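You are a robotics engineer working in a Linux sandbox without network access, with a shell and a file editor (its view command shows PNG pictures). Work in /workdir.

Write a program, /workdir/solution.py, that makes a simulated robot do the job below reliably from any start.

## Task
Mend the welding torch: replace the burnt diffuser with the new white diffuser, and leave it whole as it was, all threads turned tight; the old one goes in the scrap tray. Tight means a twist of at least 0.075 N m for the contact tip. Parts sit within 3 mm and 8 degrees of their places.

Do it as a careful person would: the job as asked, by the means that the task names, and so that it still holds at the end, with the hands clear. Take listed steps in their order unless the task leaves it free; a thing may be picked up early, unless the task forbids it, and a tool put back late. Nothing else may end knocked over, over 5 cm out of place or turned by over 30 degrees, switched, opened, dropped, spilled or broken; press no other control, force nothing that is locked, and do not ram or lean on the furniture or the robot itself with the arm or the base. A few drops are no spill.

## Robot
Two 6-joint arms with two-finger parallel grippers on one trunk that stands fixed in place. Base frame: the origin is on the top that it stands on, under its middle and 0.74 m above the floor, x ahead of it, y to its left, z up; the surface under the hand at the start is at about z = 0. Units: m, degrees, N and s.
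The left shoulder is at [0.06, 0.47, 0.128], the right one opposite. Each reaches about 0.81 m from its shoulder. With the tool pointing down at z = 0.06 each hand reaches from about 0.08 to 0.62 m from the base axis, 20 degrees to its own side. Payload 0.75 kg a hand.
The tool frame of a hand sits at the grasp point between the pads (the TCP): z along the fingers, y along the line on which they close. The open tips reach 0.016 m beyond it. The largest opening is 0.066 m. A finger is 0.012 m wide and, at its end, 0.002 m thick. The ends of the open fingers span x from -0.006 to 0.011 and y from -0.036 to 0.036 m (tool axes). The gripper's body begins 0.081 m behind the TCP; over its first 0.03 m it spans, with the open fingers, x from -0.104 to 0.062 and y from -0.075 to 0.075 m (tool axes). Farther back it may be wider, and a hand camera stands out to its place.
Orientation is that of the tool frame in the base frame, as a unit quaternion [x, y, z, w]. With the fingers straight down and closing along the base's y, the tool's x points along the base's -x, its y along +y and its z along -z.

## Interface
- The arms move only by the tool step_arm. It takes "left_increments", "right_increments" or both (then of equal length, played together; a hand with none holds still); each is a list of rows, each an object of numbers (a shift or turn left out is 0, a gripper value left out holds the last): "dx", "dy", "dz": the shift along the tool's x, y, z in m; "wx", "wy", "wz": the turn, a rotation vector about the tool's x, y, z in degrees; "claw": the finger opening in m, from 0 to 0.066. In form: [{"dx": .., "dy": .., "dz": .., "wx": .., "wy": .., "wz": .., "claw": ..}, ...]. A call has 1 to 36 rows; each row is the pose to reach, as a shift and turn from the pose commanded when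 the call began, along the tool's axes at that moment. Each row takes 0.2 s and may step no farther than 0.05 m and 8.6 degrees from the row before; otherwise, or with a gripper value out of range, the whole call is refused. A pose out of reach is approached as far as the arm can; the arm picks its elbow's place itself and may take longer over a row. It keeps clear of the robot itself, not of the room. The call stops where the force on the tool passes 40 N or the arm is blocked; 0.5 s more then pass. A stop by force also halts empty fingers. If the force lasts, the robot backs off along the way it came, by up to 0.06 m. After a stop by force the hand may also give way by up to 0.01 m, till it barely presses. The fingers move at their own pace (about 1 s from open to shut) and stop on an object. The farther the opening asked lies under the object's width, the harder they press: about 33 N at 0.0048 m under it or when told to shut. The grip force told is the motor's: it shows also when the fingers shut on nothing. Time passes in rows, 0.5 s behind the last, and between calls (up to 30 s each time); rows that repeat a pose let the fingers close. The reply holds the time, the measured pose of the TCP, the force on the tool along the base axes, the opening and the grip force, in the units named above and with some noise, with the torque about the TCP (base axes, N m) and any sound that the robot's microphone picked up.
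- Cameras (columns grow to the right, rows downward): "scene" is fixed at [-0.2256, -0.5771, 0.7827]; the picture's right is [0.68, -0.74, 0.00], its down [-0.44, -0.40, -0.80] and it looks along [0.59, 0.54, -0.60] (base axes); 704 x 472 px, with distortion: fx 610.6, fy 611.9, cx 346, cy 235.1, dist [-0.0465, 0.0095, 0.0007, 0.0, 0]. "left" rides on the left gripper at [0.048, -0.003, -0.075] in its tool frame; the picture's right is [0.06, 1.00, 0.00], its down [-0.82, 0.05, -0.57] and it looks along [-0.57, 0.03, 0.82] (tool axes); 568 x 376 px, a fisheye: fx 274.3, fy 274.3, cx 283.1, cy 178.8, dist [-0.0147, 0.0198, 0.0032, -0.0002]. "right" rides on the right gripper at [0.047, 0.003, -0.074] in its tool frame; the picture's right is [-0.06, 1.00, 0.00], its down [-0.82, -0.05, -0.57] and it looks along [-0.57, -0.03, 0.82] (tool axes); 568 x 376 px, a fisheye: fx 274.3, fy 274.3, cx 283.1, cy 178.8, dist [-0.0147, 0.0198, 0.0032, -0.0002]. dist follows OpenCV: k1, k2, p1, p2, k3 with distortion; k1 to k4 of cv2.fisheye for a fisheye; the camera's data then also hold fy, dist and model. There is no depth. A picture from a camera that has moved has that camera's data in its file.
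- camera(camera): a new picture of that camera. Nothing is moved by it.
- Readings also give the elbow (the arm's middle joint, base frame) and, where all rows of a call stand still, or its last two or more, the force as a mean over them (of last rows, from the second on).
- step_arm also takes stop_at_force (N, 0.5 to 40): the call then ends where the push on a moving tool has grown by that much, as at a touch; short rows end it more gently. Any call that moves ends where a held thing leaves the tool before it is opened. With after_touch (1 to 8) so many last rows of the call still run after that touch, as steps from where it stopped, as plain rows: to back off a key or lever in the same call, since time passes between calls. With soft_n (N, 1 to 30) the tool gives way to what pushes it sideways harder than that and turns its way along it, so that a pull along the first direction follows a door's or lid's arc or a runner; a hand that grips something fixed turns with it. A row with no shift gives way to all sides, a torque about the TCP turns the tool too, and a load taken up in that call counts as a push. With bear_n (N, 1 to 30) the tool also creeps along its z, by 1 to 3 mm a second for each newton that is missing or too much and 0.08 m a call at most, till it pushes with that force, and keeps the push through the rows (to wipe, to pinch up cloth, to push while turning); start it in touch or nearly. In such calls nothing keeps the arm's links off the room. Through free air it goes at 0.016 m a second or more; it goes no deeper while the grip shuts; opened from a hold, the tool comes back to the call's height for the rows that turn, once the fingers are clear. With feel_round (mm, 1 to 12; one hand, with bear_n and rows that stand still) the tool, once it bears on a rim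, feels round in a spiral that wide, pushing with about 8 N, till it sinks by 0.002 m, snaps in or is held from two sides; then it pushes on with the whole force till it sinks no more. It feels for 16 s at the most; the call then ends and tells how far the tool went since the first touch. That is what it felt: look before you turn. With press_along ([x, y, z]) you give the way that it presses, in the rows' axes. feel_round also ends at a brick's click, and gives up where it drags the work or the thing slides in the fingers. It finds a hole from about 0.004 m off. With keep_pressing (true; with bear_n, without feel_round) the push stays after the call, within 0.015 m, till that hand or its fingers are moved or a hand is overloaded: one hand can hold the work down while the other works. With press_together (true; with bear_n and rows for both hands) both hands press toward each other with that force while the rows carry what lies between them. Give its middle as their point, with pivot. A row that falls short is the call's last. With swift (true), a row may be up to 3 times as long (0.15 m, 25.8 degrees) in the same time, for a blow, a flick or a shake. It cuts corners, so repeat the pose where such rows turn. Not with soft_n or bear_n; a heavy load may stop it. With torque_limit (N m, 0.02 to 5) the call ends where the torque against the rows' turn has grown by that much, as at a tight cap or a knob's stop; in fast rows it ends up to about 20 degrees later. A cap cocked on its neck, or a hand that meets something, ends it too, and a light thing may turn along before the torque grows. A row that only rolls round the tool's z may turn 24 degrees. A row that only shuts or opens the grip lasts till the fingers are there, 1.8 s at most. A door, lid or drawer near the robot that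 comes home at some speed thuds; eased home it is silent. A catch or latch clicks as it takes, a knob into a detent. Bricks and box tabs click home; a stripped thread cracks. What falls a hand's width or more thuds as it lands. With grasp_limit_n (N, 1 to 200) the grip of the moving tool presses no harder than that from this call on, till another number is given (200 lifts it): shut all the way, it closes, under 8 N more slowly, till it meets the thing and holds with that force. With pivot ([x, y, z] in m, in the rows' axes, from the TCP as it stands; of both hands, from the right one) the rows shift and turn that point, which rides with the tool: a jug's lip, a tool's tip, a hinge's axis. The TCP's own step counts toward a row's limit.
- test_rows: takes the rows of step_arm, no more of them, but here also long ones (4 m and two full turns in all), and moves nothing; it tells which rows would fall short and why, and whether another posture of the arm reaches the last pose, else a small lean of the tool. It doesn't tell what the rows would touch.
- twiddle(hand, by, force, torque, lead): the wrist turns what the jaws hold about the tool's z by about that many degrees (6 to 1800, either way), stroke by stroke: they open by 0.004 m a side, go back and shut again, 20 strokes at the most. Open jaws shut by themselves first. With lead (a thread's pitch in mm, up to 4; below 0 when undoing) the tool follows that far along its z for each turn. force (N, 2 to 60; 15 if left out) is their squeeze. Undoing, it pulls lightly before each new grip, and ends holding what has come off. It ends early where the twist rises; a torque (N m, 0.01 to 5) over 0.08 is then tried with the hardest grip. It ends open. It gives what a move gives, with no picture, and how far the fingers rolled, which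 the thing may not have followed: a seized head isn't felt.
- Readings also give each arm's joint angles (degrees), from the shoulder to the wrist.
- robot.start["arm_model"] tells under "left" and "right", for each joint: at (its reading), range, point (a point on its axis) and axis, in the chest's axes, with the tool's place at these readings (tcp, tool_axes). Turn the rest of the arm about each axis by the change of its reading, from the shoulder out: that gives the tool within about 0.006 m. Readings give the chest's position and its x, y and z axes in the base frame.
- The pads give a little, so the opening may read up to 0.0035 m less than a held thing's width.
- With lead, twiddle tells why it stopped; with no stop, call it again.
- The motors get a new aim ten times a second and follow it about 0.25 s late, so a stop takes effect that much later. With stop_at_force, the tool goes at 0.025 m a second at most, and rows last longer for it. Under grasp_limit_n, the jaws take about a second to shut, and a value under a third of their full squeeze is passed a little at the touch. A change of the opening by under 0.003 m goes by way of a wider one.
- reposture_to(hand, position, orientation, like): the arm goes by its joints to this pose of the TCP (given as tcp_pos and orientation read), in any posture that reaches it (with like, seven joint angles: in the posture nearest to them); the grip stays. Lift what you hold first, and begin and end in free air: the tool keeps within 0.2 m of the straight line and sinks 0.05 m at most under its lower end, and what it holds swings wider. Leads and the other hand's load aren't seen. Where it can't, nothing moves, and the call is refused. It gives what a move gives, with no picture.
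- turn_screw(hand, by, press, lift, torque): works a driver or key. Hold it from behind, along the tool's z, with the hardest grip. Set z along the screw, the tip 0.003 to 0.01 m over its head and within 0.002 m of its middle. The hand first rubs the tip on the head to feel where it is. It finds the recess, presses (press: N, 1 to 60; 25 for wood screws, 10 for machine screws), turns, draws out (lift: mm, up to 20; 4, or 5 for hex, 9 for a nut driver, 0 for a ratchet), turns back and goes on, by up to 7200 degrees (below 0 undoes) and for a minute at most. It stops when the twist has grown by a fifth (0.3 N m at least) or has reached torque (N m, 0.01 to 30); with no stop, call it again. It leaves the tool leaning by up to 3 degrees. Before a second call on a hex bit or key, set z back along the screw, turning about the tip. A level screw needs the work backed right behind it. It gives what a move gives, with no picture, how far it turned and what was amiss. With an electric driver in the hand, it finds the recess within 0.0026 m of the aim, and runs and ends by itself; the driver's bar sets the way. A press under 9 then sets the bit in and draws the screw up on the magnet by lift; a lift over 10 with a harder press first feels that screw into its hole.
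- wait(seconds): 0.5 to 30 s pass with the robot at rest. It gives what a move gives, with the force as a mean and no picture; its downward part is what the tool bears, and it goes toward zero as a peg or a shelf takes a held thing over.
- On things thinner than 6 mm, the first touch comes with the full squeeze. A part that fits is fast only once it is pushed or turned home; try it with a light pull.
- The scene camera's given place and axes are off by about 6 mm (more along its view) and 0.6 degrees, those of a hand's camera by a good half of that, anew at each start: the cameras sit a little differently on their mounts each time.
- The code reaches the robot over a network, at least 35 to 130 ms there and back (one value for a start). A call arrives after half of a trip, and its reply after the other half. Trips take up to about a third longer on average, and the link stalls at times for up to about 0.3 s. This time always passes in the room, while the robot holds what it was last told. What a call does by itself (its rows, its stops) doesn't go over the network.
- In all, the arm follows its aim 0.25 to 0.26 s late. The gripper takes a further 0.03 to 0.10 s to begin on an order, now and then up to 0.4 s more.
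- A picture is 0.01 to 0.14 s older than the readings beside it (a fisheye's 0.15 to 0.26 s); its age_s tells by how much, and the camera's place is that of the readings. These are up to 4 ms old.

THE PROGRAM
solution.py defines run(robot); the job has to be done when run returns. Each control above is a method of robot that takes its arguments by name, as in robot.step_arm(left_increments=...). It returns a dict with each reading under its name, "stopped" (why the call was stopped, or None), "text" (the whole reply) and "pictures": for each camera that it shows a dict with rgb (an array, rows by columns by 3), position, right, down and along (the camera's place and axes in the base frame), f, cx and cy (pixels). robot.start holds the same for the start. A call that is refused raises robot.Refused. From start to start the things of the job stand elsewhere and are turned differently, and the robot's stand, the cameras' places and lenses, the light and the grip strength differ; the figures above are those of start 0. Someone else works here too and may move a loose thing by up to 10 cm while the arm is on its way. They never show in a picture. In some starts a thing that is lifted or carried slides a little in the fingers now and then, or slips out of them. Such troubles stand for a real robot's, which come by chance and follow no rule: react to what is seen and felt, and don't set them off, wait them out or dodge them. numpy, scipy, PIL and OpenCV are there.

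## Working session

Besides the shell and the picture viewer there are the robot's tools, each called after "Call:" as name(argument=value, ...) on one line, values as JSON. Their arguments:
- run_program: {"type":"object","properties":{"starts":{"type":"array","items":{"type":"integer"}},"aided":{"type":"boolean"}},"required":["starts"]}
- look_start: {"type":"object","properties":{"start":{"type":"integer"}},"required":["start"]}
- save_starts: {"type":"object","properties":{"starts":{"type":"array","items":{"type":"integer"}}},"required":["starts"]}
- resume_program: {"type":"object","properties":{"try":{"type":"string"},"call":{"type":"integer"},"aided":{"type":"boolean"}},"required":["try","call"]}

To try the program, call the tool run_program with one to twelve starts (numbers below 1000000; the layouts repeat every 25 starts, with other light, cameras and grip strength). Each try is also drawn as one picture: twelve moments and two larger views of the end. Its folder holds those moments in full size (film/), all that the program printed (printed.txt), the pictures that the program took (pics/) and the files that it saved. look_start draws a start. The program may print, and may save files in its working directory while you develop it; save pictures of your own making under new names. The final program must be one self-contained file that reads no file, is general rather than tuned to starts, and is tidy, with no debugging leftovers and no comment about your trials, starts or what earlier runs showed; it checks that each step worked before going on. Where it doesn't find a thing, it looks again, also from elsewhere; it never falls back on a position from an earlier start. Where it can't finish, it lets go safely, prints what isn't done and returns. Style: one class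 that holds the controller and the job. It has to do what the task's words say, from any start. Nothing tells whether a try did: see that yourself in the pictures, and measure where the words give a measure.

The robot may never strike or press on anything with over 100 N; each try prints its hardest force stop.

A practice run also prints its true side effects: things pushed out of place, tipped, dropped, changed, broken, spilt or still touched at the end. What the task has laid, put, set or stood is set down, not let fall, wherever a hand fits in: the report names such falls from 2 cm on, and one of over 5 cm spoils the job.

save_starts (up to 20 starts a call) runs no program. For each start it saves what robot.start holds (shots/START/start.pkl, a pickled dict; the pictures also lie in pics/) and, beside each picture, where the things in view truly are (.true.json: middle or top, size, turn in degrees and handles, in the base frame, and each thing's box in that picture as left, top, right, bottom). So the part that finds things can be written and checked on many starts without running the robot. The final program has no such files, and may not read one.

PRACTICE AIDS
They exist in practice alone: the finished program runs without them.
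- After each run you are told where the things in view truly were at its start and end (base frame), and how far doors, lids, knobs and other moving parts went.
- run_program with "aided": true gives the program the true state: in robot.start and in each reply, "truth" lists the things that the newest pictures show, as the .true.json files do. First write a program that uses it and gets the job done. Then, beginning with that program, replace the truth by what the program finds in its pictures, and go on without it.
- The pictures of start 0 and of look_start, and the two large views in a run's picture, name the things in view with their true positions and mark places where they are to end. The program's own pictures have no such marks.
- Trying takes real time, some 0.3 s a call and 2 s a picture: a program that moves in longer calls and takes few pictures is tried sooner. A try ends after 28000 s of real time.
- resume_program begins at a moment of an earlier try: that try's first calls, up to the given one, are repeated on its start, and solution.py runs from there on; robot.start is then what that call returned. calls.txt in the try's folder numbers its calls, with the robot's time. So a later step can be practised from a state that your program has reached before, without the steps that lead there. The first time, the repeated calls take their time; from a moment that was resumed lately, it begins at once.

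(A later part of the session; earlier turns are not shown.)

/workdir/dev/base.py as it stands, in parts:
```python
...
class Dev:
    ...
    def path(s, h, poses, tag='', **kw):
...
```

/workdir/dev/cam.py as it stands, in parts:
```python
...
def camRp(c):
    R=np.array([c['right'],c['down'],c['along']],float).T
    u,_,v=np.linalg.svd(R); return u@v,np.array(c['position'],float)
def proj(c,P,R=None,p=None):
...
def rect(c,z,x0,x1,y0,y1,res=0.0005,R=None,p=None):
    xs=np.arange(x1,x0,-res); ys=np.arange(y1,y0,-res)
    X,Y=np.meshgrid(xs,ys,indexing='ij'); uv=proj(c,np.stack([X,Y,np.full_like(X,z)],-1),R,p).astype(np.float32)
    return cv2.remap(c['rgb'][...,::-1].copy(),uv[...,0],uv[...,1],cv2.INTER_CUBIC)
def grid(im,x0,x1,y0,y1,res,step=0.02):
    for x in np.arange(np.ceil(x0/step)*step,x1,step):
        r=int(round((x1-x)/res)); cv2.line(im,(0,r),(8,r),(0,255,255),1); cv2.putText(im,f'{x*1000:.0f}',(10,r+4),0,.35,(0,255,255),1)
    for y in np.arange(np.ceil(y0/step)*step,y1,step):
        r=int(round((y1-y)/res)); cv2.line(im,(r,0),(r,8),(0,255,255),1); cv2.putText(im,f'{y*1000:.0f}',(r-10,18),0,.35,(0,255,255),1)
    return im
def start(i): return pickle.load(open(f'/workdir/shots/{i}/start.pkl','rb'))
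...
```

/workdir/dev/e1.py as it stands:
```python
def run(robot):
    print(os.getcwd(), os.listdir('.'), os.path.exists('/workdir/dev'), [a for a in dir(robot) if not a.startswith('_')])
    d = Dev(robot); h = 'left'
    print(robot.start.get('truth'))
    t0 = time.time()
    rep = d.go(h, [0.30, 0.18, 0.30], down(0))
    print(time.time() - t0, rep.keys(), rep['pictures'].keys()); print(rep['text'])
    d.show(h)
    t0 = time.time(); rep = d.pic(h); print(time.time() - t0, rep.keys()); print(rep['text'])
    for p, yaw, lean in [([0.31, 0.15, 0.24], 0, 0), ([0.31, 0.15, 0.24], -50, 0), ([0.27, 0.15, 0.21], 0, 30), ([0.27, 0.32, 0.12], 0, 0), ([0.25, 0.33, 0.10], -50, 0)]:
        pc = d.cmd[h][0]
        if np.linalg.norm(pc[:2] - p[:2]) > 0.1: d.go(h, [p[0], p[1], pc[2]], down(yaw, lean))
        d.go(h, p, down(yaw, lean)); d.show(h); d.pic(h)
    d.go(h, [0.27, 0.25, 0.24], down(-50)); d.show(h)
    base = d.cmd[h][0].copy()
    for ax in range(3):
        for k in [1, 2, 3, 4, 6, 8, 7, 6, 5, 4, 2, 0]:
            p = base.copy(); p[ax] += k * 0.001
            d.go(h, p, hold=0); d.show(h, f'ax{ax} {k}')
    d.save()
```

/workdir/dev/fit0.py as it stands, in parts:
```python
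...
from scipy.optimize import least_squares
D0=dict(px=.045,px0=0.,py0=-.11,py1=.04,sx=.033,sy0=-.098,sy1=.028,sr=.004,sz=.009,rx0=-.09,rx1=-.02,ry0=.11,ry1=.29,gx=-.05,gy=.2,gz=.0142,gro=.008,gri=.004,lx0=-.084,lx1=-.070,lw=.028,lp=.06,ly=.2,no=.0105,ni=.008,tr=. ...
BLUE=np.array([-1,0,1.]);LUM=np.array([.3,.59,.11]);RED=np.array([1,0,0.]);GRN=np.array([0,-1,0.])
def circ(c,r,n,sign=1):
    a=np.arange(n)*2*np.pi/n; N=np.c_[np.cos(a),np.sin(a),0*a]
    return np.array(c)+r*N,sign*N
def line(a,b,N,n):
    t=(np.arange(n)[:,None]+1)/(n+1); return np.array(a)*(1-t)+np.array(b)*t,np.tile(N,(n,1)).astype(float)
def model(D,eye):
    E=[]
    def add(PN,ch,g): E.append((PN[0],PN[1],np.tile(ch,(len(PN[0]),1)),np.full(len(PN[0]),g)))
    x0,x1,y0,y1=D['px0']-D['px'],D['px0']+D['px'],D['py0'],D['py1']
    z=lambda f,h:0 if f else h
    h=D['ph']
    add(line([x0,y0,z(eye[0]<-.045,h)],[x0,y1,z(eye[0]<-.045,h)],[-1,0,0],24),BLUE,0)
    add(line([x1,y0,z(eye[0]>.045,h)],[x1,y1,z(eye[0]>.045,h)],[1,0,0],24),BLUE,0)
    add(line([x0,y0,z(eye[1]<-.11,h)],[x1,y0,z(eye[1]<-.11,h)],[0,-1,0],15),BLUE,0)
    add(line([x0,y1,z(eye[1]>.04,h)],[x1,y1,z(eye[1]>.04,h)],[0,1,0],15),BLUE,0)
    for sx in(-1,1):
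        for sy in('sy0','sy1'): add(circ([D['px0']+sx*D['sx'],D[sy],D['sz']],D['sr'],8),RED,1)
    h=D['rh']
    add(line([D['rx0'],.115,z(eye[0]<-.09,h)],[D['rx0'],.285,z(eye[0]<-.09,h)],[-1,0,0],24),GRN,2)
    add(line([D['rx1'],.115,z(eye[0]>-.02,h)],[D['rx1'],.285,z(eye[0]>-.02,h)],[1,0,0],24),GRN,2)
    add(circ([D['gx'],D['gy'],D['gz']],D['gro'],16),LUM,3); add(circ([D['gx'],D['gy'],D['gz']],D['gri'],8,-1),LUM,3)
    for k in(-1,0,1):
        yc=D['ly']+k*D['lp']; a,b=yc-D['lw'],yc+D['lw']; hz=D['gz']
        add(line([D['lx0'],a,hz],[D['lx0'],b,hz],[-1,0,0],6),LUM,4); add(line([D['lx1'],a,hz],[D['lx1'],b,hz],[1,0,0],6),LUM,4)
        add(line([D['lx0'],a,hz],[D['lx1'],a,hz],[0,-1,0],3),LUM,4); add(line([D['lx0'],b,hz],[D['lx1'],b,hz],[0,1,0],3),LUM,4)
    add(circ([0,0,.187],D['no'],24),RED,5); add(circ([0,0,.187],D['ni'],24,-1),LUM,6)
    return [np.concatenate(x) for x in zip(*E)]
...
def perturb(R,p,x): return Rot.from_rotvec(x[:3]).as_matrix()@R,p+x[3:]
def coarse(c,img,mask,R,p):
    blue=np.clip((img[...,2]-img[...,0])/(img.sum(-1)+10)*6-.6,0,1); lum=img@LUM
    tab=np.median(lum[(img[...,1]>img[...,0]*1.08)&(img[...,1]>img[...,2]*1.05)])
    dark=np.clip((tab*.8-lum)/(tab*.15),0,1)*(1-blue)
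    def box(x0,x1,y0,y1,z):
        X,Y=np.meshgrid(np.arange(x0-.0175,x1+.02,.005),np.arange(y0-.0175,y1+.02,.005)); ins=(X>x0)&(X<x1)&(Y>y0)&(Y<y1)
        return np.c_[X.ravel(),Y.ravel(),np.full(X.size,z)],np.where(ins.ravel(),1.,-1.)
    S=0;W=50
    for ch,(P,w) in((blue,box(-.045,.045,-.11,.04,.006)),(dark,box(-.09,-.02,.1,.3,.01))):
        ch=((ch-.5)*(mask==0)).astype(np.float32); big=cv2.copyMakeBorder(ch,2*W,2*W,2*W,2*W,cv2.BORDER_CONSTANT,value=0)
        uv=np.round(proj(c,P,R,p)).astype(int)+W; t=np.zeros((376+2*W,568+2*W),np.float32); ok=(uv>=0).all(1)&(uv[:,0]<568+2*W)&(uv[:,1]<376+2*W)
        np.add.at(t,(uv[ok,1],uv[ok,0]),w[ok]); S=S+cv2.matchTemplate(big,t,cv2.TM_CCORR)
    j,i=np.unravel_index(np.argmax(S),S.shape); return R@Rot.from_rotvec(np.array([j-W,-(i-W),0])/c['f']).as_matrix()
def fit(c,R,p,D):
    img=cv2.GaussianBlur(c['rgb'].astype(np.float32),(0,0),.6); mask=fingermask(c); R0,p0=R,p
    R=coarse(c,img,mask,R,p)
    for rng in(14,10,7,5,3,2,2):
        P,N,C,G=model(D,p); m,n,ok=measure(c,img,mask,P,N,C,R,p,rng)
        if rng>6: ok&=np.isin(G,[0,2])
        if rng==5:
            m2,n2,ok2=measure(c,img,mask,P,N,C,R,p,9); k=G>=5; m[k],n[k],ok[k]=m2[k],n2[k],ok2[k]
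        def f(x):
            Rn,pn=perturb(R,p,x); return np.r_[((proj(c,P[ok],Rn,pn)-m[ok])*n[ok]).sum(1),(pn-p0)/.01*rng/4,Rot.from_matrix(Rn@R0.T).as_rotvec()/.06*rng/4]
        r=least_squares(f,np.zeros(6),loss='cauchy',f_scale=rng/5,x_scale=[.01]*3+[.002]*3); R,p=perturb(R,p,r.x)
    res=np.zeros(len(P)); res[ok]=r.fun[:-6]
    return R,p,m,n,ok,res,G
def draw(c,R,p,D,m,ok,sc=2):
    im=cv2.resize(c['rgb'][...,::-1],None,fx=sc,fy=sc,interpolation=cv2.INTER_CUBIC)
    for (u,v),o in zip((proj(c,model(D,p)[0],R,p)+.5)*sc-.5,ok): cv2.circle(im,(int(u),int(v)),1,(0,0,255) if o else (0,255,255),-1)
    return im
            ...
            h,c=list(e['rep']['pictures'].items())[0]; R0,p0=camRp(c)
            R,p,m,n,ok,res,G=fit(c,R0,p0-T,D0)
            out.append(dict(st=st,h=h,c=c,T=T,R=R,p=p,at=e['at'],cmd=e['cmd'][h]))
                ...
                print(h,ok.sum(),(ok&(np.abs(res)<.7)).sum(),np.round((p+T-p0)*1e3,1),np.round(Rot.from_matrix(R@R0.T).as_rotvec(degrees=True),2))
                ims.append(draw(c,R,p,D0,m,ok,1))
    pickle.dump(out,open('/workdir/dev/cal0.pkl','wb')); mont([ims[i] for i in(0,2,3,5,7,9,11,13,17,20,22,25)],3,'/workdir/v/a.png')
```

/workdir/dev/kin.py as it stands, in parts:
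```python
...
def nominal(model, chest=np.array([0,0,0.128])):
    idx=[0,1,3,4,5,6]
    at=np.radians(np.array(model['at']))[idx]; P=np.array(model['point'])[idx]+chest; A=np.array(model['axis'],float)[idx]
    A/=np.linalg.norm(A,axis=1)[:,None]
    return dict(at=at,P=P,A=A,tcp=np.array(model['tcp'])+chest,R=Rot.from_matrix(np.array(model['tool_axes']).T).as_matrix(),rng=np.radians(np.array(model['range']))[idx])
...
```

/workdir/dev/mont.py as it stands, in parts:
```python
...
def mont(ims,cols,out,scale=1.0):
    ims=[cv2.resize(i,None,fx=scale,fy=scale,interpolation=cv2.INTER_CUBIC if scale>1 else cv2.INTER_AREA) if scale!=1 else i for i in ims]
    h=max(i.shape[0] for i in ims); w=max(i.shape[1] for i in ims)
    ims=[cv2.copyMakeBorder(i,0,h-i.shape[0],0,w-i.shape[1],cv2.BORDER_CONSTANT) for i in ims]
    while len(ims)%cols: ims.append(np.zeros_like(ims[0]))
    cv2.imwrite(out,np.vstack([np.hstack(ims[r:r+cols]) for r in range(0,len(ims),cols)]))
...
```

View /workdir/v/a.png

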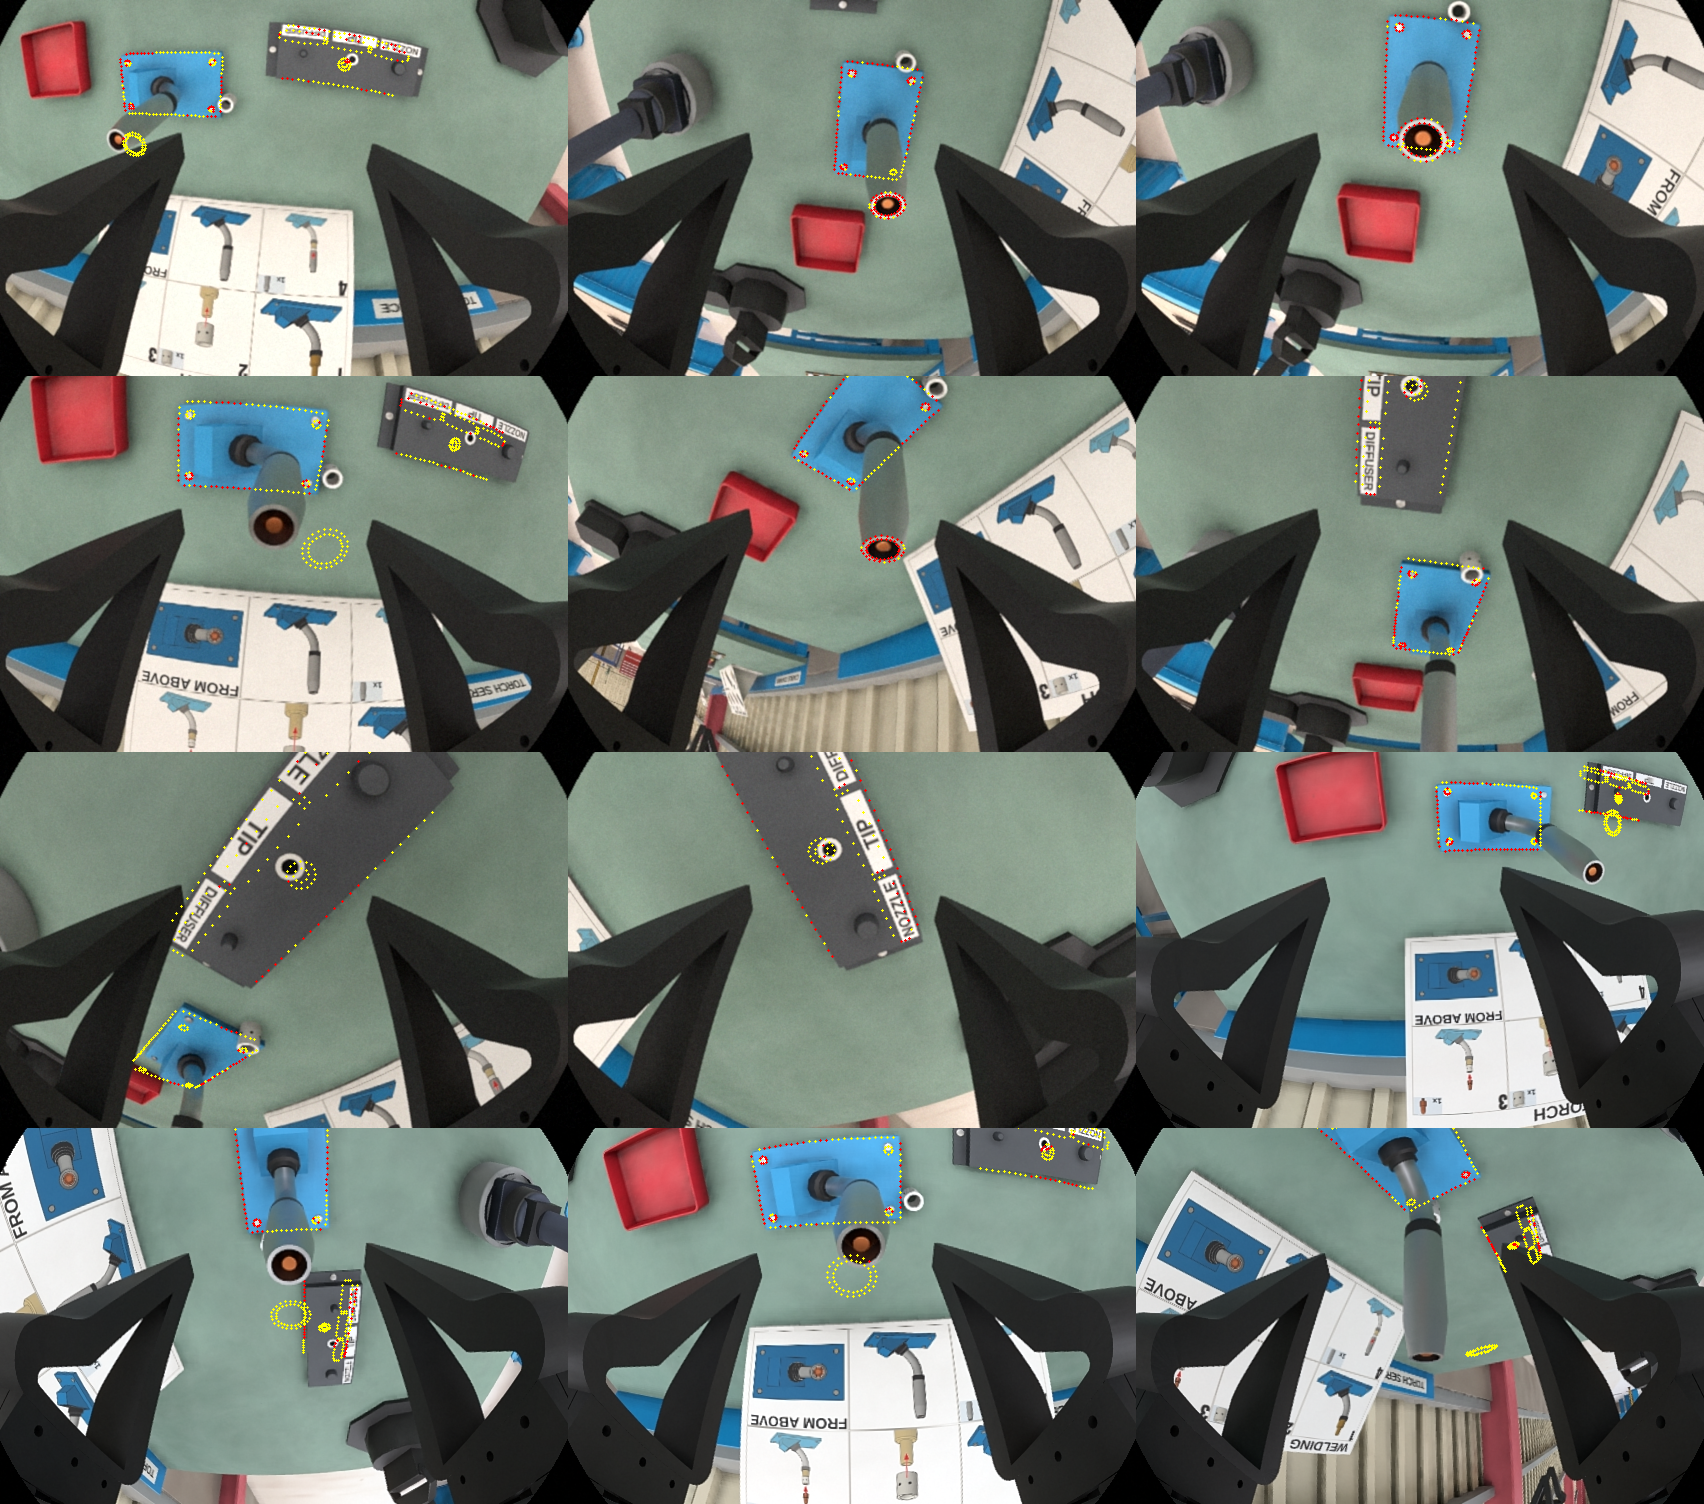

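```bash
cd /workdir; sed -i 's/GRN=np.array(\[0,-1,0.\])/GRN=np.array([2,-2,0.])/' dev/fit0.py; sed -i 's/if rng>6: ok&=np.isin(G,\[0,2\])/if rng>6: ok\&=np.isin(G,[0,2] if rng>7 else [0,1,2,3])/' dev/fit0.py; python3 dev/fit0.py
```

```text
left 149 136 [-2.3  8.  -1.1] [-2.86  3.26  1.42]
left 137 109 [-5.4  8.8 -1.4] [-2.84  3.26  2.74]
left 110 105 [ 1.4  9.3 -3.4] [-2.8   3.37  1.46]
left 119 112 [ 3.4  7.6 -3.4] [-2.6   3.5   1.23]
left 104 89 [ 1.5  7.6 -0.8] [-2.61  3.31  1.29]
left 155 151 [-6.9  6.1 -0.2] [-2.4   1.86  1.34]
left 78 75 [-2.9  4.3  3. ] [-2.16  3.03  1.61]
left 101 97 [-1.1  6.4 -1.4] [-2.86  3.44  2.05]
left 87 74 [-0.6  7.2 -5.5] [-3.5   3.27  2.18]
left 71 65 [-3.   0.9  2.2] [-1.28  3.53  3.78]
left 81 71 [16.1 16.2  2.3] [-2.38  8.68  3.82]
left 50 40 [-23.9 -11.2 -10.2] [ 1.02 -3.72  6.8 ]
left 23 17 [ 8.5  3.4 -1.5] [-2.48  8.37 -0.75]
left 46 39 [ 93.1   3.7 -24.8] [-2.26 36.59  4.3 ]
left 92 79 [-6.5 15.3 -6.7] [-3.43  4.12  3.9 ]
left 52 46 [28.4  5.8 40.7] [ 0.45 16.12  4.79]
left 63 42 [5.5 7.8 1. ] [-2.7   5.09  3.04]
right 181 170 [3.6 0.3 0.3] [-1.84  0.07 -0.96]
right 137 131 [-0.9 -3.2  2.1] [-1.15 -0.24 -1.07]
right 198 193 [-0.6 -0.9  1.9] [-1.78  0.22 -0.87]
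right 115 105 [27.   5.5  0.8] [-3.15  5.49 -0.68]
right 88 81 [  0.8 -11.6   2.9] [ 0.64  0.04 -1.31]
right 138 126 [3.6 1.  0.3] [-1.96 -0.05 -1.1 ]
right 109 100 [ 4.1 -0.4 -0.5] [-2.12 -0.34 -1.09]
right 94 81 [ 0.2 -3.9  1.2] [-1.18 -0.05  0.23]
right 81 71 [-0.3 -3.2 -1.4] [-1.04 -0.03 -0.63]
right 149 141 [-1.3 -0.4  4.5] [-2.18  0.05 -0.89]
right 67 57 [-0.3  4.3 -2.4] [-2.54 -1.27 -1.34]
right 151 147 [ 2.5 -0.1 -2.4] [-1.95 -0.9  -0.91]
```

```bash
cd /workdir; cat > dev/ba0.py <<'E'
import sys; sys.path.insert(0,'/workdir/dev')
from fit0 import *
from scipy.sparse import lil_matrix
out=pickle.load(open('/workdir/dev/cal0.pkl','rb')); D=dict(D0)
free=[k for k in D if k not in('tr','tz','ph','rh','gz')]
def rotc(o):
    R0,p0=camRp(o['c']); return Rot.from_matrix(o['R']@R0.T).as_rotvec(degrees=True),(o['p']+o['T']-p0)*1e3
for it in range(4):
    # re-init outliers from the median correction
    for st in(9,18,7):
        for h in('left','right'):
            g=[o for o in out if o['st']==st and o['h']==h]; mr=np.median([rotc(o)[0] for o in g],0); mp=np.median([rotc(o)[1] for o in g],0)
            for o in g:
                R0,p0=camRp(o['c']); R,p=Rot.from_rotvec(mr,degrees=True).as_matrix()@R0,p0-o['T']+mp/1e3
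                o['R'],o['p'],o['m'],o['n'],o['ok'],res,o['G']=fit(o['c'],R,p,D); o['ok']=o['ok']&(np.abs(res)<1.5)
    use=[o for o in out if np.linalg.norm(rotc(o)[1])<22 and o['ok'].sum()>60]
    def f(x):
        Dn=dict(D); Dn.update({k:D[k]+v for k,v in zip(free,x)}); r=[]
        for i,o in enumerate(use):
            R,p=perturb(o['R'],o['p'],x[len(free)+6*i:][:6]); ok=o['ok']
            r.append(((proj(o['c'],model(Dn,o['p'])[0][ok],R,p)-o['m'][ok])*o['n'][ok]).sum(1))
        return np.r_[np.concatenate(r),x[:len(free)]/.002]
    n=len(free)+6*len(use); m=len(f(np.zeros(n))); S=lil_matrix((m,n),dtype=int); S[:,:len(free)]=1; a=0
    for i,o in enumerate(use): k=o['ok'].sum(); S[a:a+k,len(free)+6*i:len(free)+6*i+6]=1; a+=k
    r=least_squares(f,np.zeros(n),jac_sparsity=S,loss='cauchy',f_scale=.4,x_scale='jac',max_nfev=12)
    D.update({k:D[k]+v for k,v in zip(free,r.x)}); print(len(use),np.std(r.fun),{k:round(float(v)*1e3,2) for k,v in D.items()})
for o in out:
    if o['st']==18: print(o['h'],o['ok'].sum(),*[np.round(a,1) for a in rotc(o)])
pickle.dump((D,out),open('/workdir/dev/cal1.pkl','wb'))
E
time python3 dev/ba0.py
```

```text
73 0.32564241262195875 {'px': 44.92, 'px0': 0.02, 'py0': -110.05, 'py1': 39.84, 'sx': 33.2, 'sy0': -98.68, 'sy1': 28.21, 'sr': 3.74, 'sz': 9.06, 'rx0': -89.84, 'rx1': -19.48, 'ry0': 110.0, 'ry1': 290.0, 'gx': -50.65, 'gy': 200.48, 'gz': 14.2, 'gro': 7.89, 'gri': 3.73, 'lx0': -83.8, 'lx1': -69.87, 'lw': 27.73, 'lp': 60.25, 'ly': 200.32, 'no': 10.2, 'ni': 7.93, 'tr': 3.5, 'tz': 185.0, 'ph': 8.0, 'rh': 14.0}
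75 0.30081423408952823 {'px': 44.85, 'px0': 0.01, 'py0': -110.11, 'py1': 39.66, 'sx': 33.16, 'sy0': -98.8, 'sy1': 28.19, 'sr': 3.71, 'sz': 9.03, 'rx0': -89.6, 'rx1': -19.16, 'ry0': 110.0, 'ry1': 290.0, 'gx': -50.62, 'gy': 200.68, 'gz': 14.2, 'gro': 7.8, 'gri': 3.89, 'lx0': -83.67, 'lx1': -69.88, 'lw': 27.54, 'lp': 60.36, 'ly': 200.6, 'no': 10.09, 'ni': 7.9, 'tr': 3.5, 'tz': 185.0, 'ph': 8.0, 'rh': 14.0}
76 0.2952577507371702 {'px': 44.81, 'px0': -0.02, 'py0': -110.12, 'py1': 39.58, 'sx': 33.17, 'sy0': -98.83, 'sy1': 28.1, 'sr': 3.71, 'sz': 9.03, 'rx0': -89.3, 'rx1': -18.76, 'ry0': 110.0, 'ry1': 290.0, 'gx': -50.57, 'gy': 200.8, 'gz': 14.2, 'gro': 7.75, 'gri': 4.04, 'lx0': -83.56, 'lx1': -69.85, 'lw': 27.45, 'lp': 60.44, 'ly': 200.74, 'no': 10.05, 'ni': 7.89, 'tr': 3.5, 'tz': 185.0, 'ph': 8.0, 'rh': 14.0}
81 0.2942255485990085 {'px': 44.79, 'px0': -0.05, 'py0': -110.11, 'py1': 39.53, 'sx': 33.16, 'sy0': -98.84, 'sy1': 28.05, 'sr': 3.71, 'sz': 9.03, 'rx0': -89.08, 'rx1': -18.37, 'ry0': 110.0, 'ry1': 290.0, 'gx': -50.56, 'gy': 200.86, 'gz': 14.2, 'gro': 7.75, 'gri': 4.02, 'lx0': -83.47, 'lx1': -69.82, 'lw': 27.42, 'lp': 60.46, 'ly': 200.81, 'no': 10.04, 'ni': 7.88, 'tr': 3.5, 'tz': 185.0, 'ph': 8.0, 'rh': 14.0}
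left 176 [-2.9  3.2  1.4] [-2.3  8.7 -0.6]
left 132 [-2.7  3.4  1.7] [-1.3  8.3 -2.9]
left 118 [-2.7  3.5  1.5] [ 1.9  7.8 -4.5]
left 133 [-2.6  3.5  1.2] [ 3.3  7.  -4.1]
left 120 [-2.6  3.3  1.3] [ 1.7  7.4 -1.3]
left 193 [-2.6  3.3  1.4] [0.1 6.8 1.2]
left 92 [-2.3  3.2  1.6] [-1.5  4.9  2.1]
left 109 [-2.8  3.7  2. ] [ 0.5  5.1 -2.5]
left 84 [-3.4  3.4  2.3] [-0.5  6.3 -5.5]
left 108 [-2.5  3.4  3.2] [-0.6  3.1 -5.6]
left 64 [-2.7  5.9  4.1] [ 6.3 14.3 -1. ]
left 50 [-2.4  2.   4.6] [-8.8 12.3 -6.1]
left 79 [-3.7  9.4  3.9] [12.7  4.8  1.3]
left 33 [-2.3  0.8  3.5] [-12.2  11.9  -3.4]
left 102 [-3.4  4.7  3.8] [-3.4 17.3 -5.3]
left 70 [-2.6  6.5  2.8] [4.8 6.4 3.3]
left 75 [-1.3  3.3  2.2] [-4.6  2.6 -1.7]
right 182 [-1.8  0.2 -1. ] [ 3.8 -0.5  0.8]
right 128 [-1.5 -0.1 -1.1] [-0.  -1.4  2.1]
right 211 [-1.7  0.2 -0.9] [-0.7 -1.2  1.9]
right 120 [-2.2  3.5 -0.8] [16.3  1.1 -0.4]
right 83 [-0.2  1.4 -1.2] [ 7.6 -7.5  3.2]
right 155 [-2.  -0.  -1.1] [3.5 1.  0.4]
right 116 [-2.2 -0.3 -1.1] [ 4.7 -0.5 -1.1]
right 101 [-1.3  0.2  0.1] [ 1.4 -2.5  0.3]
right 87 [-1.   0.2  0.2] [ 2.2 -3.7 -1.3]
right 152 [-2.   0.2 -0.9] [-0.6 -1.5  3.7]
right 67 [-2.2 -1.3 -1.1] [-0.   1.6 -2.6]
right 153 [-1.9 -0.9 -1. ] [ 1.9 -0.1 -1.7]
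real	1m36.802s
user	1m36.064s
sys	0m0.646s
```

```bash
cd /workdir; cat > /tmp/a.py <<'E'
import sys; sys.path.insert(0,'/workdir/dev')
from fit0 import *; from mont import mont
D,out=pickle.load(open('/workdir/dev/cal1.pkl','rb'))
g=[o for o in out if o['st']==18]
ims=[]
for k in (5,12):
    o=g[k]; R,p=o['R'],o['p']
    if k==12:
        R0,p0=camRp(o['c']); R,p=Rot.from_rotvec([-2.6,3.3,3.],degrees=True).as_matrix()@R0,p0-o['T']+[-0.002,0.009,-0.002]
    b=(-0.11,0.0,0.08,0.32); ims.append(grid(rect(o['c'],0.014,*b,0.0003,R,p),*b,0.0003,0.01))
ims+= [draw(g[k]['c'],g[k]['R'],g[k]['p'],D,g[k]['m'],g[k]['ok'],1.4)[:367] for k in (12,14)]
mont(ims,2,'/workdir/v/a.png')
E
python3 /tmp/a.py
```

```text
(no output)
```

View /workdir/v/a.png

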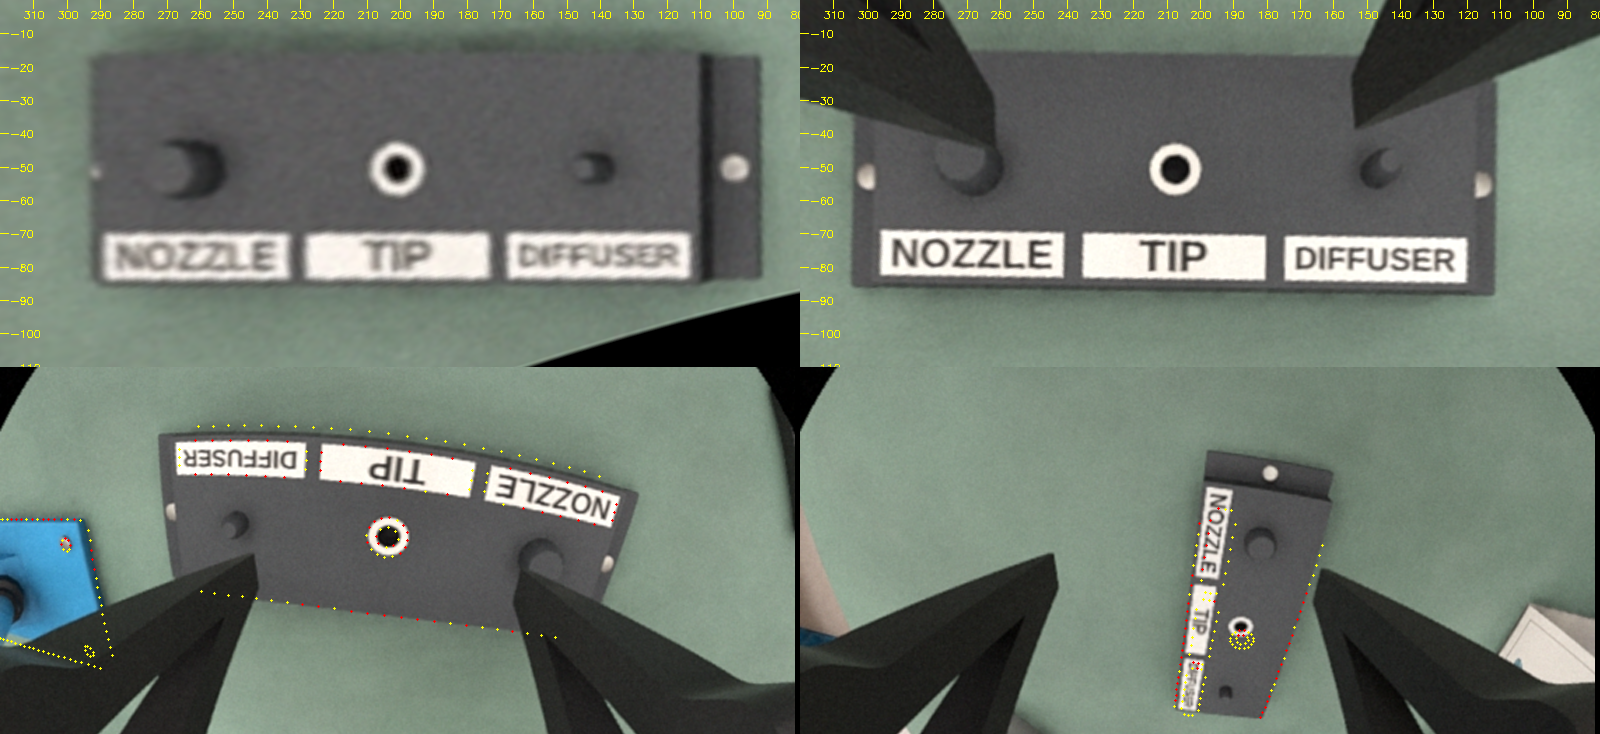

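```bash
cd /workdir; python3 - <<'E'
s=open('dev/fit0.py').read()
s=s.replace("rx0=-.09,rx1=-.02,ry0=.11,ry1=.29","rx0=-.085,rx1=-.015,ry0=.098,ry1=.302").replace("eye[0]<-.09,h","eye[0]<-.085,h").replace("eye[0]>-.02,h","eye[0]>-.015,h").replace("box(-.09,-.02,.1,.3,.01)","box(-.085,-.015,.1,.3,.01)")
s=s.replace("lx0=-.084,lx1=-.070,lw=.028","lx0=-.083,lx1=-.0695,lw=.0274").replace("no=.0105","no=.010").replace("sr=.004","sr=.0037").replace("gro=.008","gro=.0078")
s=s.replace("    add(circ([D['gx'],D['gy'],D['gz']],D['gro'],16)","""    if eye[1]<.2: add(line([-.085,D['ry0'],z(eye[1]<.098,.003)],[-.015,D['ry0'],z(eye[1]<.098,.003)],[0,-1,0],10),GRN,2)
    if eye[1]>.2: add(line([-.085,D['ry1'],z(eye[1]>.302,.003)],[-.015,D['ry1'],z(eye[1]>.302,.003)],[0,1,0],10),GRN,2)
    add(circ([D['gx'],D['gy'],D['gz']],D['gro'],16)""")
open('dev/fit0.py','w').write(s)
s=open('dev/ba0.py').read()
s=s.replace("o['R'],o['p'],o['m'],o['n'],o['ok'],res,o['G']=fit(o['c'],R,p,D); o['ok']","o['R'],o['p'],o['m'],o['n'],o['ok'],res,o['G'],o['eye']=fit(o['c'],R,p,D); o['ok']").replace("model(Dn,o['p'])","model(Dn,o['eye'])").replace("range(4)","range(3)")
open('dev/ba0.py','w').write(s)
s=open('dev/fit0.py').read()
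s=s.replace("        P,N,C,G=model(D,p); m,n,ok","        eye=p; P,N,C,G=model(D,p); m,n,ok").replace("return R,p,m,n,ok,res,G\n","return R,p,m,n,ok,res,G,eye\n").replace("R,p,m,n,ok,res,G=fit(","R,p,m,n,ok,res,G,eye=fit(").replace("ims.append(draw(c,R,p,D0,m,ok,1))","pass").replace("; mont([ims[i] for i in(0,2,3,5,7,9,11,13,17,20,22,25)],3,'/workdir/v/a.png')","")
open('dev/fit0.py','w').write(s)
E
python3 dev/fit0.py >/dev/null; python3 dev/ba0.py | tail -30
```

```text
84 0.2676558372875308 {'px': 44.71, 'px0': 0.03, 'py0': -109.99, 'py1': 39.37, 'sx': 33.08, 'sy0': -98.65, 'sy1': 27.95, 'sr': 3.7, 'sz': 9.22, 'rx0': -85.03, 'rx1': -14.98, 'ry0': 96.65, 'ry1': 304.11, 'gx': -50.1, 'gy': 200.34, 'gz': 14.2, 'gro': 7.66, 'gri': 4.22, 'lx0': -82.95, 'lx1': -69.4, 'lw': 27.3, 'lp': 60.21, 'ly': 200.34, 'no': 9.98, 'ni': 7.85, 'tr': 3.5, 'tz': 185.0, 'ph': 8.0, 'rh': 14.0}
left 220 [-2.9  3.3  1.3] [-1.7  8.3 -1.2]
left 153 [-2.7  3.4  1.6] [-0.5  7.8 -3.4]
left 120 [-2.7  3.5  1.5] [ 2.   7.4 -4.9]
left 134 [-2.5  3.5  1.2] [ 3.3  6.8 -4.4]
left 120 [-2.6  3.4  1.3] [ 1.8  7.3 -1.6]
left 227 [-2.6  3.3  1.3] [0.4 6.8 0.6]
left 106 [-2.4  3.3  1.5] [-1.2  5.2  1.8]
left 106 [-2.7  3.7  2. ] [ 0.8  4.7 -2.6]
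left 90 [-3.3  3.4  2.4] [-0.3  5.7 -5.3]
left 120 [-2.5  3.3  3.1] [-0.5  2.6 -6.2]
left 95 [-3.6  4.5  3.8] [ 4.   9.9 -8.1]
left 97 [-2.2  2.5  4.1] [-3.1  0.8 -5.8]
left 94 [-2.5  3.2  3.7] [-1.3  0.7 -2.7]
left 87 [-2.4  2.1  3.4] [-4.4  0.3 -2.5]
left 161 [-2.9  2.7  3. ] [-3.8  1.4 -8.5]
left 51 [-1.6  2.9  3.6] [-4.8 12.3 -5.7]
left 97 [-1.4  3.3  2.1] [-3.9  3.2 -2.2]
right 230 [-1.8  0.2 -1.1] [4.1 0.3 0. ]
right 131 [-1.5 -0.1 -1.1] [ 0.4 -0.9  1.9]
right 250 [-1.8  0.2 -1. ] [-0.9 -0.7  1.7]
right 196 [-1.9  0.2 -1.1] [-0.5 -0.5  1.4]
right 152 [-1.8  0.  -1.2] [0.9 1.2 1.8]
right 164 [-2.  -0.  -1.1] [ 3.7  1.  -0.1]
right 120 [-2.2 -0.2 -1.1] [ 5.  -0.7 -1.5]
right 132 [-1.5  0.1 -1. ] [-0.4 -0.8  0.5]
right 115 [-1.3  0.2 -0.9] [ 0.4 -0.9 -0.9]
right 204 [-2.  0. -1.] [-1.2 -1.   3.1]
right 62 [-2.1 -1.3 -1. ] [ 0.1  1.2 -2.9]
right 191 [-2.  -0.8 -1. ] [ 2.9  0.3 -2.1]
```

```bash
cd /workdir; cat > dev/kfit.py <<'E'
import sys; sys.path.insert(0,'/workdir/dev')
from fit0 import *; from kin import *
D,out=pickle.load(open('/workdir/dev/cal1.pkl','rb'))
def info(o):
    ok=o['ok']; P=model(D,o['eye'])[0][ok]
    f=lambda x:((proj(o['c'],P,*perturb(o['R'],o['p'],x))-o['m'][ok])*o['n'][ok]).sum(1)
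    J=np.array([(f(1e-6*e)-f(np.zeros(6)))/1e-6 for e in np.eye(6)]).T
    return J.T@J/1.0**2
for st in (9,18,7):
  for h in('left','right'):
    m=nominal(start(st)['arm_model'][h]); g=[o for o in out if o['st']==st and o['h']==h and o['ok'].sum()>75]
    A=[];b=[];W=[];Js=[];Q=[]
    for o in g:
        q=np.radians(np.array(o['at'][h+'_joint angles']))[[0,1,3,4,5,6]]; tp,tR,Ps,As=fk(m,q); R0,p0=camRp(o['c'])
        J=np.vstack([As.T,np.cross(As,p0-Ps).T]); M=np.zeros((6,6)); M[:3,:3]=R0; M[3:,3:]=R0
        # gravity torques
        masses=[(.8,(Ps[1]+Ps[2])/2,1),(.6,(Ps[2]+Ps[3])/2,2),(.3,Ps[4],3),(.65,Ps[5]+0.02*tR[:,2]-.01*tR[:,0],5)]
        tau=np.array([sum(As[i]@np.cross(c-Ps[i],[0,0,-9.81*mm]) for mm,c,l in masses if l>=i) for i in range(6)])
        A.append(np.hstack([J,M,J*tau])); b.append(np.r_[Rot.from_matrix(o['R']@R0.T).as_rotvec(),o['p']+o['T']-p0]); Js.append(J); Q.append(tau)
        C=np.linalg.inv(info(o))+J@J.T*np.radians(.1)**2+np.eye(6)*1e-8; W.append(np.linalg.cholesky(np.linalg.inv(C)).T)
    sig=np.r_[[.05]*6,[.006]*3,[.003]*3,[.01]*6]
    w=np.ones(len(g))
    for it in range(5):
        x=np.linalg.lstsq(np.vstack([k*W_@a for k,W_,a in zip(w,W,A)]+[np.diag(1/sig)]),np.concatenate([k*W_@v for k,W_,v in zip(w,W,b)]+[np.zeros(18)]),rcond=None)[0]
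        chi=np.array([np.linalg.norm(W_@(v-a@x)) for W_,a,v in zip(W,A,b)]); w=1/np.sqrt(1+(chi/4)**2)
    print(st,h,'off',np.degrees(x[:6]).round(2),'mount',np.degrees(x[6:9]).round(2),(x[9:12]*1e3).round(1),'compl',np.degrees(x[12:]).round(2)); print('   chi',chi.round(1))
    if st==18:
        for a,v,J,t in zip(A,b,Js,Q): r=v-a@x; print('      ',np.degrees(r[:3]).round(2),(r[3:]*1e3).round(1),' dq',np.degrees(np.linalg.solve(J,r)).round(2),t.round(1))
E
python3 dev/kfit.py
```

```text
9 left off [ 0.53 -0.88 -0.34  0.07 -0.26 -2.02] mount [-0.43 -0.24 -0.12] [ 0.  -4.4  4.8] compl [-0.    0.05  0.15 -0.13  0.05  0.01]
   chi [1.5 1.1 0.7 3.  2.1 2.8 2.  2.5 3.2 2.8 4.7 2.9 2.2 2.  4.  3.  2.9]
9 right off [-0.44  0.11  0.97  1.29 -0.26 -0.02] mount [-0.35 -0.19 -0.12] [-1.  -2.9  1.9] compl [ 0.   -0.05 -0.15 -0.2  -0.38 -0.  ]
   chi [1.4 1.4 0.8 1.5 6.3 0.7 1.6 1.3 2.1 2.3 2.2]
18 left off [-1.32 -1.22 -0.42  4.03  0.03  0.72] mount [-0.11 -0.15 -0.16] [ 3.1 -7.8  8.1] compl [-0.    0.    0.2   0.28 -0.14 -0.  ]
   chi [ 3.2  1.1  1.4  2.8  1.5  2.2  1.3  2.2  5.2  2.1 17.3  4.1  4.   2.5  2.8  1.5]
       [-0.14  0.22  0.01] [2.  1.5 0.3]  dq [-0.44 -0.11  0.11  0.26 -0.04 -0.38] [ 0.   5.2  3.3  0.1  0.  -0. ]
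       [-0.12 -0.03  0.1 ] [0.5 0.5 0.3]  dq [-0.11 -0.1   0.06  0.02 -0.08 -0.01] [ 0.   5.4  3.4  0.   0.1 -0. ]
       [-0.15 -0.03  0.05] [-0.   0.7 -0.2]  dq [-0.04 -0.23  0.38  0.03 -0.29  0.02] [ 0.   6.5  3.4 -0.   0.  -0. ]
       [-0.06  0.05  0.19] [-0.6  0.1 -0.9]  dq [ 0.02 -0.22  0.55  0.08 -0.36  0.24] [ 0.   7.6  3.3 -0.   0.1 -0. ]
       [-0.01  0.06  0.22] [-0.1 -0.3 -0.6]  dq [-0.01  0.02  0.09  0.07 -0.1   0.22] [ 0.   7.6  3.3  0.   0.  -0. ]
       [0.02 0.18 0.2 ] [ 0.6 -0.  -0.6]  dq [-0.1   0.04  0.07  0.17 -0.02  0.13] [ 0.   7.6  3.3  0.1  0.  -0. ]
       [-0.06  0.12  0.09] [0.1 0.2 0.4]  dq [-0.05 -0.06  0.05  0.13 -0.    0.06] [ 0.   7.2  3.3  0.1 -0.1 -0. ]
       [-0.26 -0.14 -0.04] [-1.1  1.2  1.2]  dq [ 0.1  -0.45  0.39 -0.07 -0.23  0.09] [ 0.   6.1  3.7  0.1  0.3 -0. ]
       [-0.82 -0.47 -0.39] [-2.6  4.4 -0.4]  dq [ 0.22 -1.29  1.67 -0.25 -1.3   0.06] [ 0.   4.8  3.7  0.1  0.4 -0. ]
       [ 0.25  0.19 -0.11] [ 0.7 -1.5  0.8]  dq [ 0.02  0.38 -0.58  0.05  0.51 -0.11] [ 0.   4.6  3.3 -0.   0.1 -0. ]
       [-0.41  2.17 -0.13] [ 4.7 12.3 -1.1]  dq [-3.68 -0.44  0.7   3.14  2.17 -5.08] [ 0.   3.   3.2 -0.2  0.2  0. ]
       [ 0.58 -0.2  -0.09] [-0.8 -1.6  0.3]  dq [ 0.47  0.34 -0.4  -0.52  0.48  0.64] [ 0.   3.9  3.   0.   0.1 -0. ]
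       [ 0.3   0.8  -0.41] [ 1.6 -0.1  0.6]  dq [-0.45  0.46 -0.52  0.64  0.7  -1.2 ] [ 0.   3.9  2.9  0.1  0.  -0. ]
       [ 0.27 -0.4  -0.31] [-1.4  0.1  0. ]  dq [ 0.39 -0.11  0.05 -0.52  0.1   0.29] [ 0.   3.8  3.   0.1 -0.1 -0. ]
       [ 0.24 -0.11 -0.25] [ 0.4 -0.8  1.8]  dq [ 0.22  0.13 -0.42 -0.23  0.42  0.02] [ 0.   1.8  3.3 -0.   0.  -0. ]
       [ 0.31 -0.37  0.35] [-1.2 -3.1 -0.8]  dq [ 0.38  0.61 -0.67 -0.41  0.31  0.7 ] [ 0.   4.9  3.4  0.1  0.  -0. ]
18 right off [-0.2   0.73 -0.08 -0.68  1.17  0.8 ] mount [-0.11  0.04  0.02] [ 2.2  4.3 -3.1] compl [-0.   -0.03  0.09 -0.01 -0.97 -0.  ]
   chi [2.3 1.9 1.1 1.3 2.  1.7 1.8 0.5 2.4 1.9 2.8]
       [0.16 0.02 0.06] [-0.1 -1.  -0.2]  dq [-0.08 -0.26  0.38  0.09 -0.26 -0.13] [0.  5.1 3.3 0.1 0.  0. ]
       [ 0.34 -0.11  0.02] [-0.8 -2.5  0.6]  dq [-0.03 -0.69  0.74  0.03 -0.42 -0.05] [0.  5.3 3.4 0.  0.1 0. ]
       [ 0.09 -0.    0.06] [-0.1 -0.4  0.1]  dq [-0.01 -0.12  0.14  0.03 -0.1  -0.07] [ 0.   5.9  3.4 -0.   0.1 -0. ]
       [-0.07  0.08  0.07] [ 0.1 -0.   0.2]  dq [-0.02  0.1  -0.21  0.05  0.2  -0.07] [ 0.   7.5  3.3 -0.   0.1 -0. ]
       [-0.02 -0.01 -0.  ] [-0.6  0.2  1.1]  dq [ 0.08  0.08 -0.35 -0.02  0.29  0.07] [ 0.   7.6  3.3  0.   0.1 -0. ]
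       [-0.07 -0.04  0.05] [-0.5  0.4  0.3]  dq [ 0.09  0.15 -0.33 -0.07  0.23  0.02] [ 0.   7.5  3.3  0.1  0.  -0. ]
       [-0.08 -0.13  0.02] [-0.8  0.7 -0. ]  dq [ 0.15  0.14 -0.26 -0.15  0.14  0.11] [ 0.   7.2  3.3  0.1 -0.  -0. ]
       [ 0.02 -0.   -0.04] [-0.5 -0.2  0.3]  dq [ 0.05 -0.07  0.05 -0.03  0.02  0.09] [ 0.   6.   3.7  0.1  0.3 -0. ]
       [ 0.06  0.06 -0.04] [ 1.   0.7 -1. ]  dq [-0.14  0.21 -0.06  0.13 -0.2  -0.12] [ 0.   4.8  3.7  0.1  0.4 -0. ]
       [-0.12 -0.22 -0.17] [-0.1 -0.   1.1]  dq [ 0.09 -0.06 -0.14 -0.27  0.2   0.34] [ 0.   4.4  3.3 -0.   0.1 -0. ]
       [ 0.   -0.3   0.05] [-1.6 -1.2 -1.6]  dq [ 0.28 -0.36  0.77 -0.29 -0.46  0.2 ] [ 0.   5.9  3.4  0.1 -0.  -0. ]
7 left off [ 0.82 -0.1  -0.19 -1.64 -0.66 -0.12] mount [-0.63 -0.04 -0.05] [ 0.4 -1.  -0.6] compl [ 0.    0.01  0.15 -0.49 -0.09  0.01]
   chi [1.7 1.5 1.  1.  1.  2.  2.2 3.  4.3 2.2 2.7 3.1 1.1 1.2 3.4 3.6 1.9]
7 right off [ 0.65 -0.26  0.17 -0.89 -0.79  0.35] mount [-0.33  0.3   0.23] [-0.5 -2.6  1.9] compl [ 0.    0.02  0.02 -0.41 -0.14 -0.  ]
   chi [1.1 1.6 0.9 1.8 0.6 1.  1.2 1.7 1.3 2.8 3.1]
```

```bash
cd /workdir; cat > /tmp/a.py <<'E'
import sys; sys.path.insert(0,'/workdir/dev')
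from cam import *; from kin import *
for run,st in(('003_start0',0),('004_start18',18),('004_start9',9)):
    L=[e for e in pickle.load(open(f'runs/{run}/log.pkl','rb')) if e['kind']=='step']
    for h in('left','right'):
        m=nominal(start(st)['arm_model'][h]); E=[];prev=None;pc=None
        for e in L:
            if pc is not None and np.allclose(pc,e['cmd'][h][0]) and np.allclose(pR,e['cmd'][h][1]): continue
            pc,pR=e['cmd'][h]
            q=np.radians(np.array(e['rep'][h+'_joint angles']))[[0,1,3,4,5,6]]; qc,_=ik(m,*e['cmd'][h],q)
            if prev is not None: E.append(np.degrees(np.r_[qc-q,q-prev]))
            prev=q
        E=np.array(E)
        if len(E)<3: continue
        print(run,h)
        for j in range(6):
            a=E[E[:,6+j]>.12,j]; b=E[E[:,6+j]<-.12,j]
            if len(a) and len(b): print(f'  j{j} up {a.mean():.2f}+-{a.std():.2f} dn {b.mean():.2f}+-{b.std():.2f} | range {E[:,j].min():.2f} {E[:,j].max():.2f}')
E
python3 /tmp/a.py
```

```text
003_start0 left
  j0 up 0.13+-0.05 dn -0.31+-0.07 | range -0.43 0.27
  j1 up 0.73+-0.16 dn -0.92+-0.19 | range -1.19 0.90
  j2 up 0.33+-0.20 dn -0.55+-0.08 | range -0.69 0.88
  j3 up 0.13+-0.00 dn 0.02+-0.17 | range -0.15 0.20
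  j4 up 0.17+-0.11 dn -0.26+-0.16 | range -0.54 0.32
  j5 up 0.11+-0.10 dn -0.33+-0.09 | range -0.43 0.25
004_start18 left
  j0 up -0.27+-0.19 dn -0.43+-0.20 | range -0.70 0.06
  j1 up -0.08+-0.32 dn -1.41+-0.55 | range -2.23 0.24
  j2 up 0.22+-0.31 dn -0.50+-0.23 | range -0.76 0.65
  j3 up 0.48+-0.15 dn 0.62+-0.09 | range 0.27 0.84
  j4 up 0.07+-0.22 dn -0.31+-0.25 | range -0.74 0.41
  j5 up -0.09+-0.23 dn -0.46+-0.20 | range -0.75 0.17
004_start18 right
  j0 up 0.05+-0.16 dn 0.45+-0.69 | range -0.27 1.24
  j1 up 0.57+-0.08 dn -1.00+-0.62 | range -1.83 0.78
  j2 up 0.00+-0.52 dn -0.53+-0.05 | range -1.16 0.54
  j3 up -0.31+-0.40 dn 0.20+-0.13 | range -0.89 0.35
  j4 up 0.23+-0.28 dn -0.09+-0.16 | range -0.33 0.50
  j5 up 0.18+-0.16 dn -0.00+-0.50 | range -0.62 0.89
004_start9 left
  j0 up -0.13+-0.16 dn -0.04+-0.08 | range -0.50 0.17
  j1 up 0.60+-0.68 dn -0.83+-0.61 | range -1.63 2.42
  j2 up -0.96+-1.50 dn -1.44+-1.28 | range -5.06 0.22
  j3 up 0.58+-0.16 dn 0.66+-0.15 | range 0.35 0.88
  j4 up 0.33+-0.61 dn 0.15+-0.81 | range -0.50 2.35
  j5 up 0.04+-0.31 dn -0.31+-0.26 | range -0.64 0.55
004_start9 right
  j0 up 0.03+-0.16 dn 0.28+-0.60 | range -0.34 1.01
  j1 up 0.29+-1.26 dn -1.41+-0.77 | range -3.00 1.06
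  j2 up 0.96+-1.76 dn -0.66+-0.35 | range -1.28 5.44
  j3 up -0.11+-0.59 dn 0.16+-0.14 | range -0.79 0.94
  j4 up 0.26+-0.14 dn -0.67+-0.91 | range -3.09 0.41
  j5 up 0.12+-0.16 dn -0.21+-0.54 | range -0.87 0.66
```

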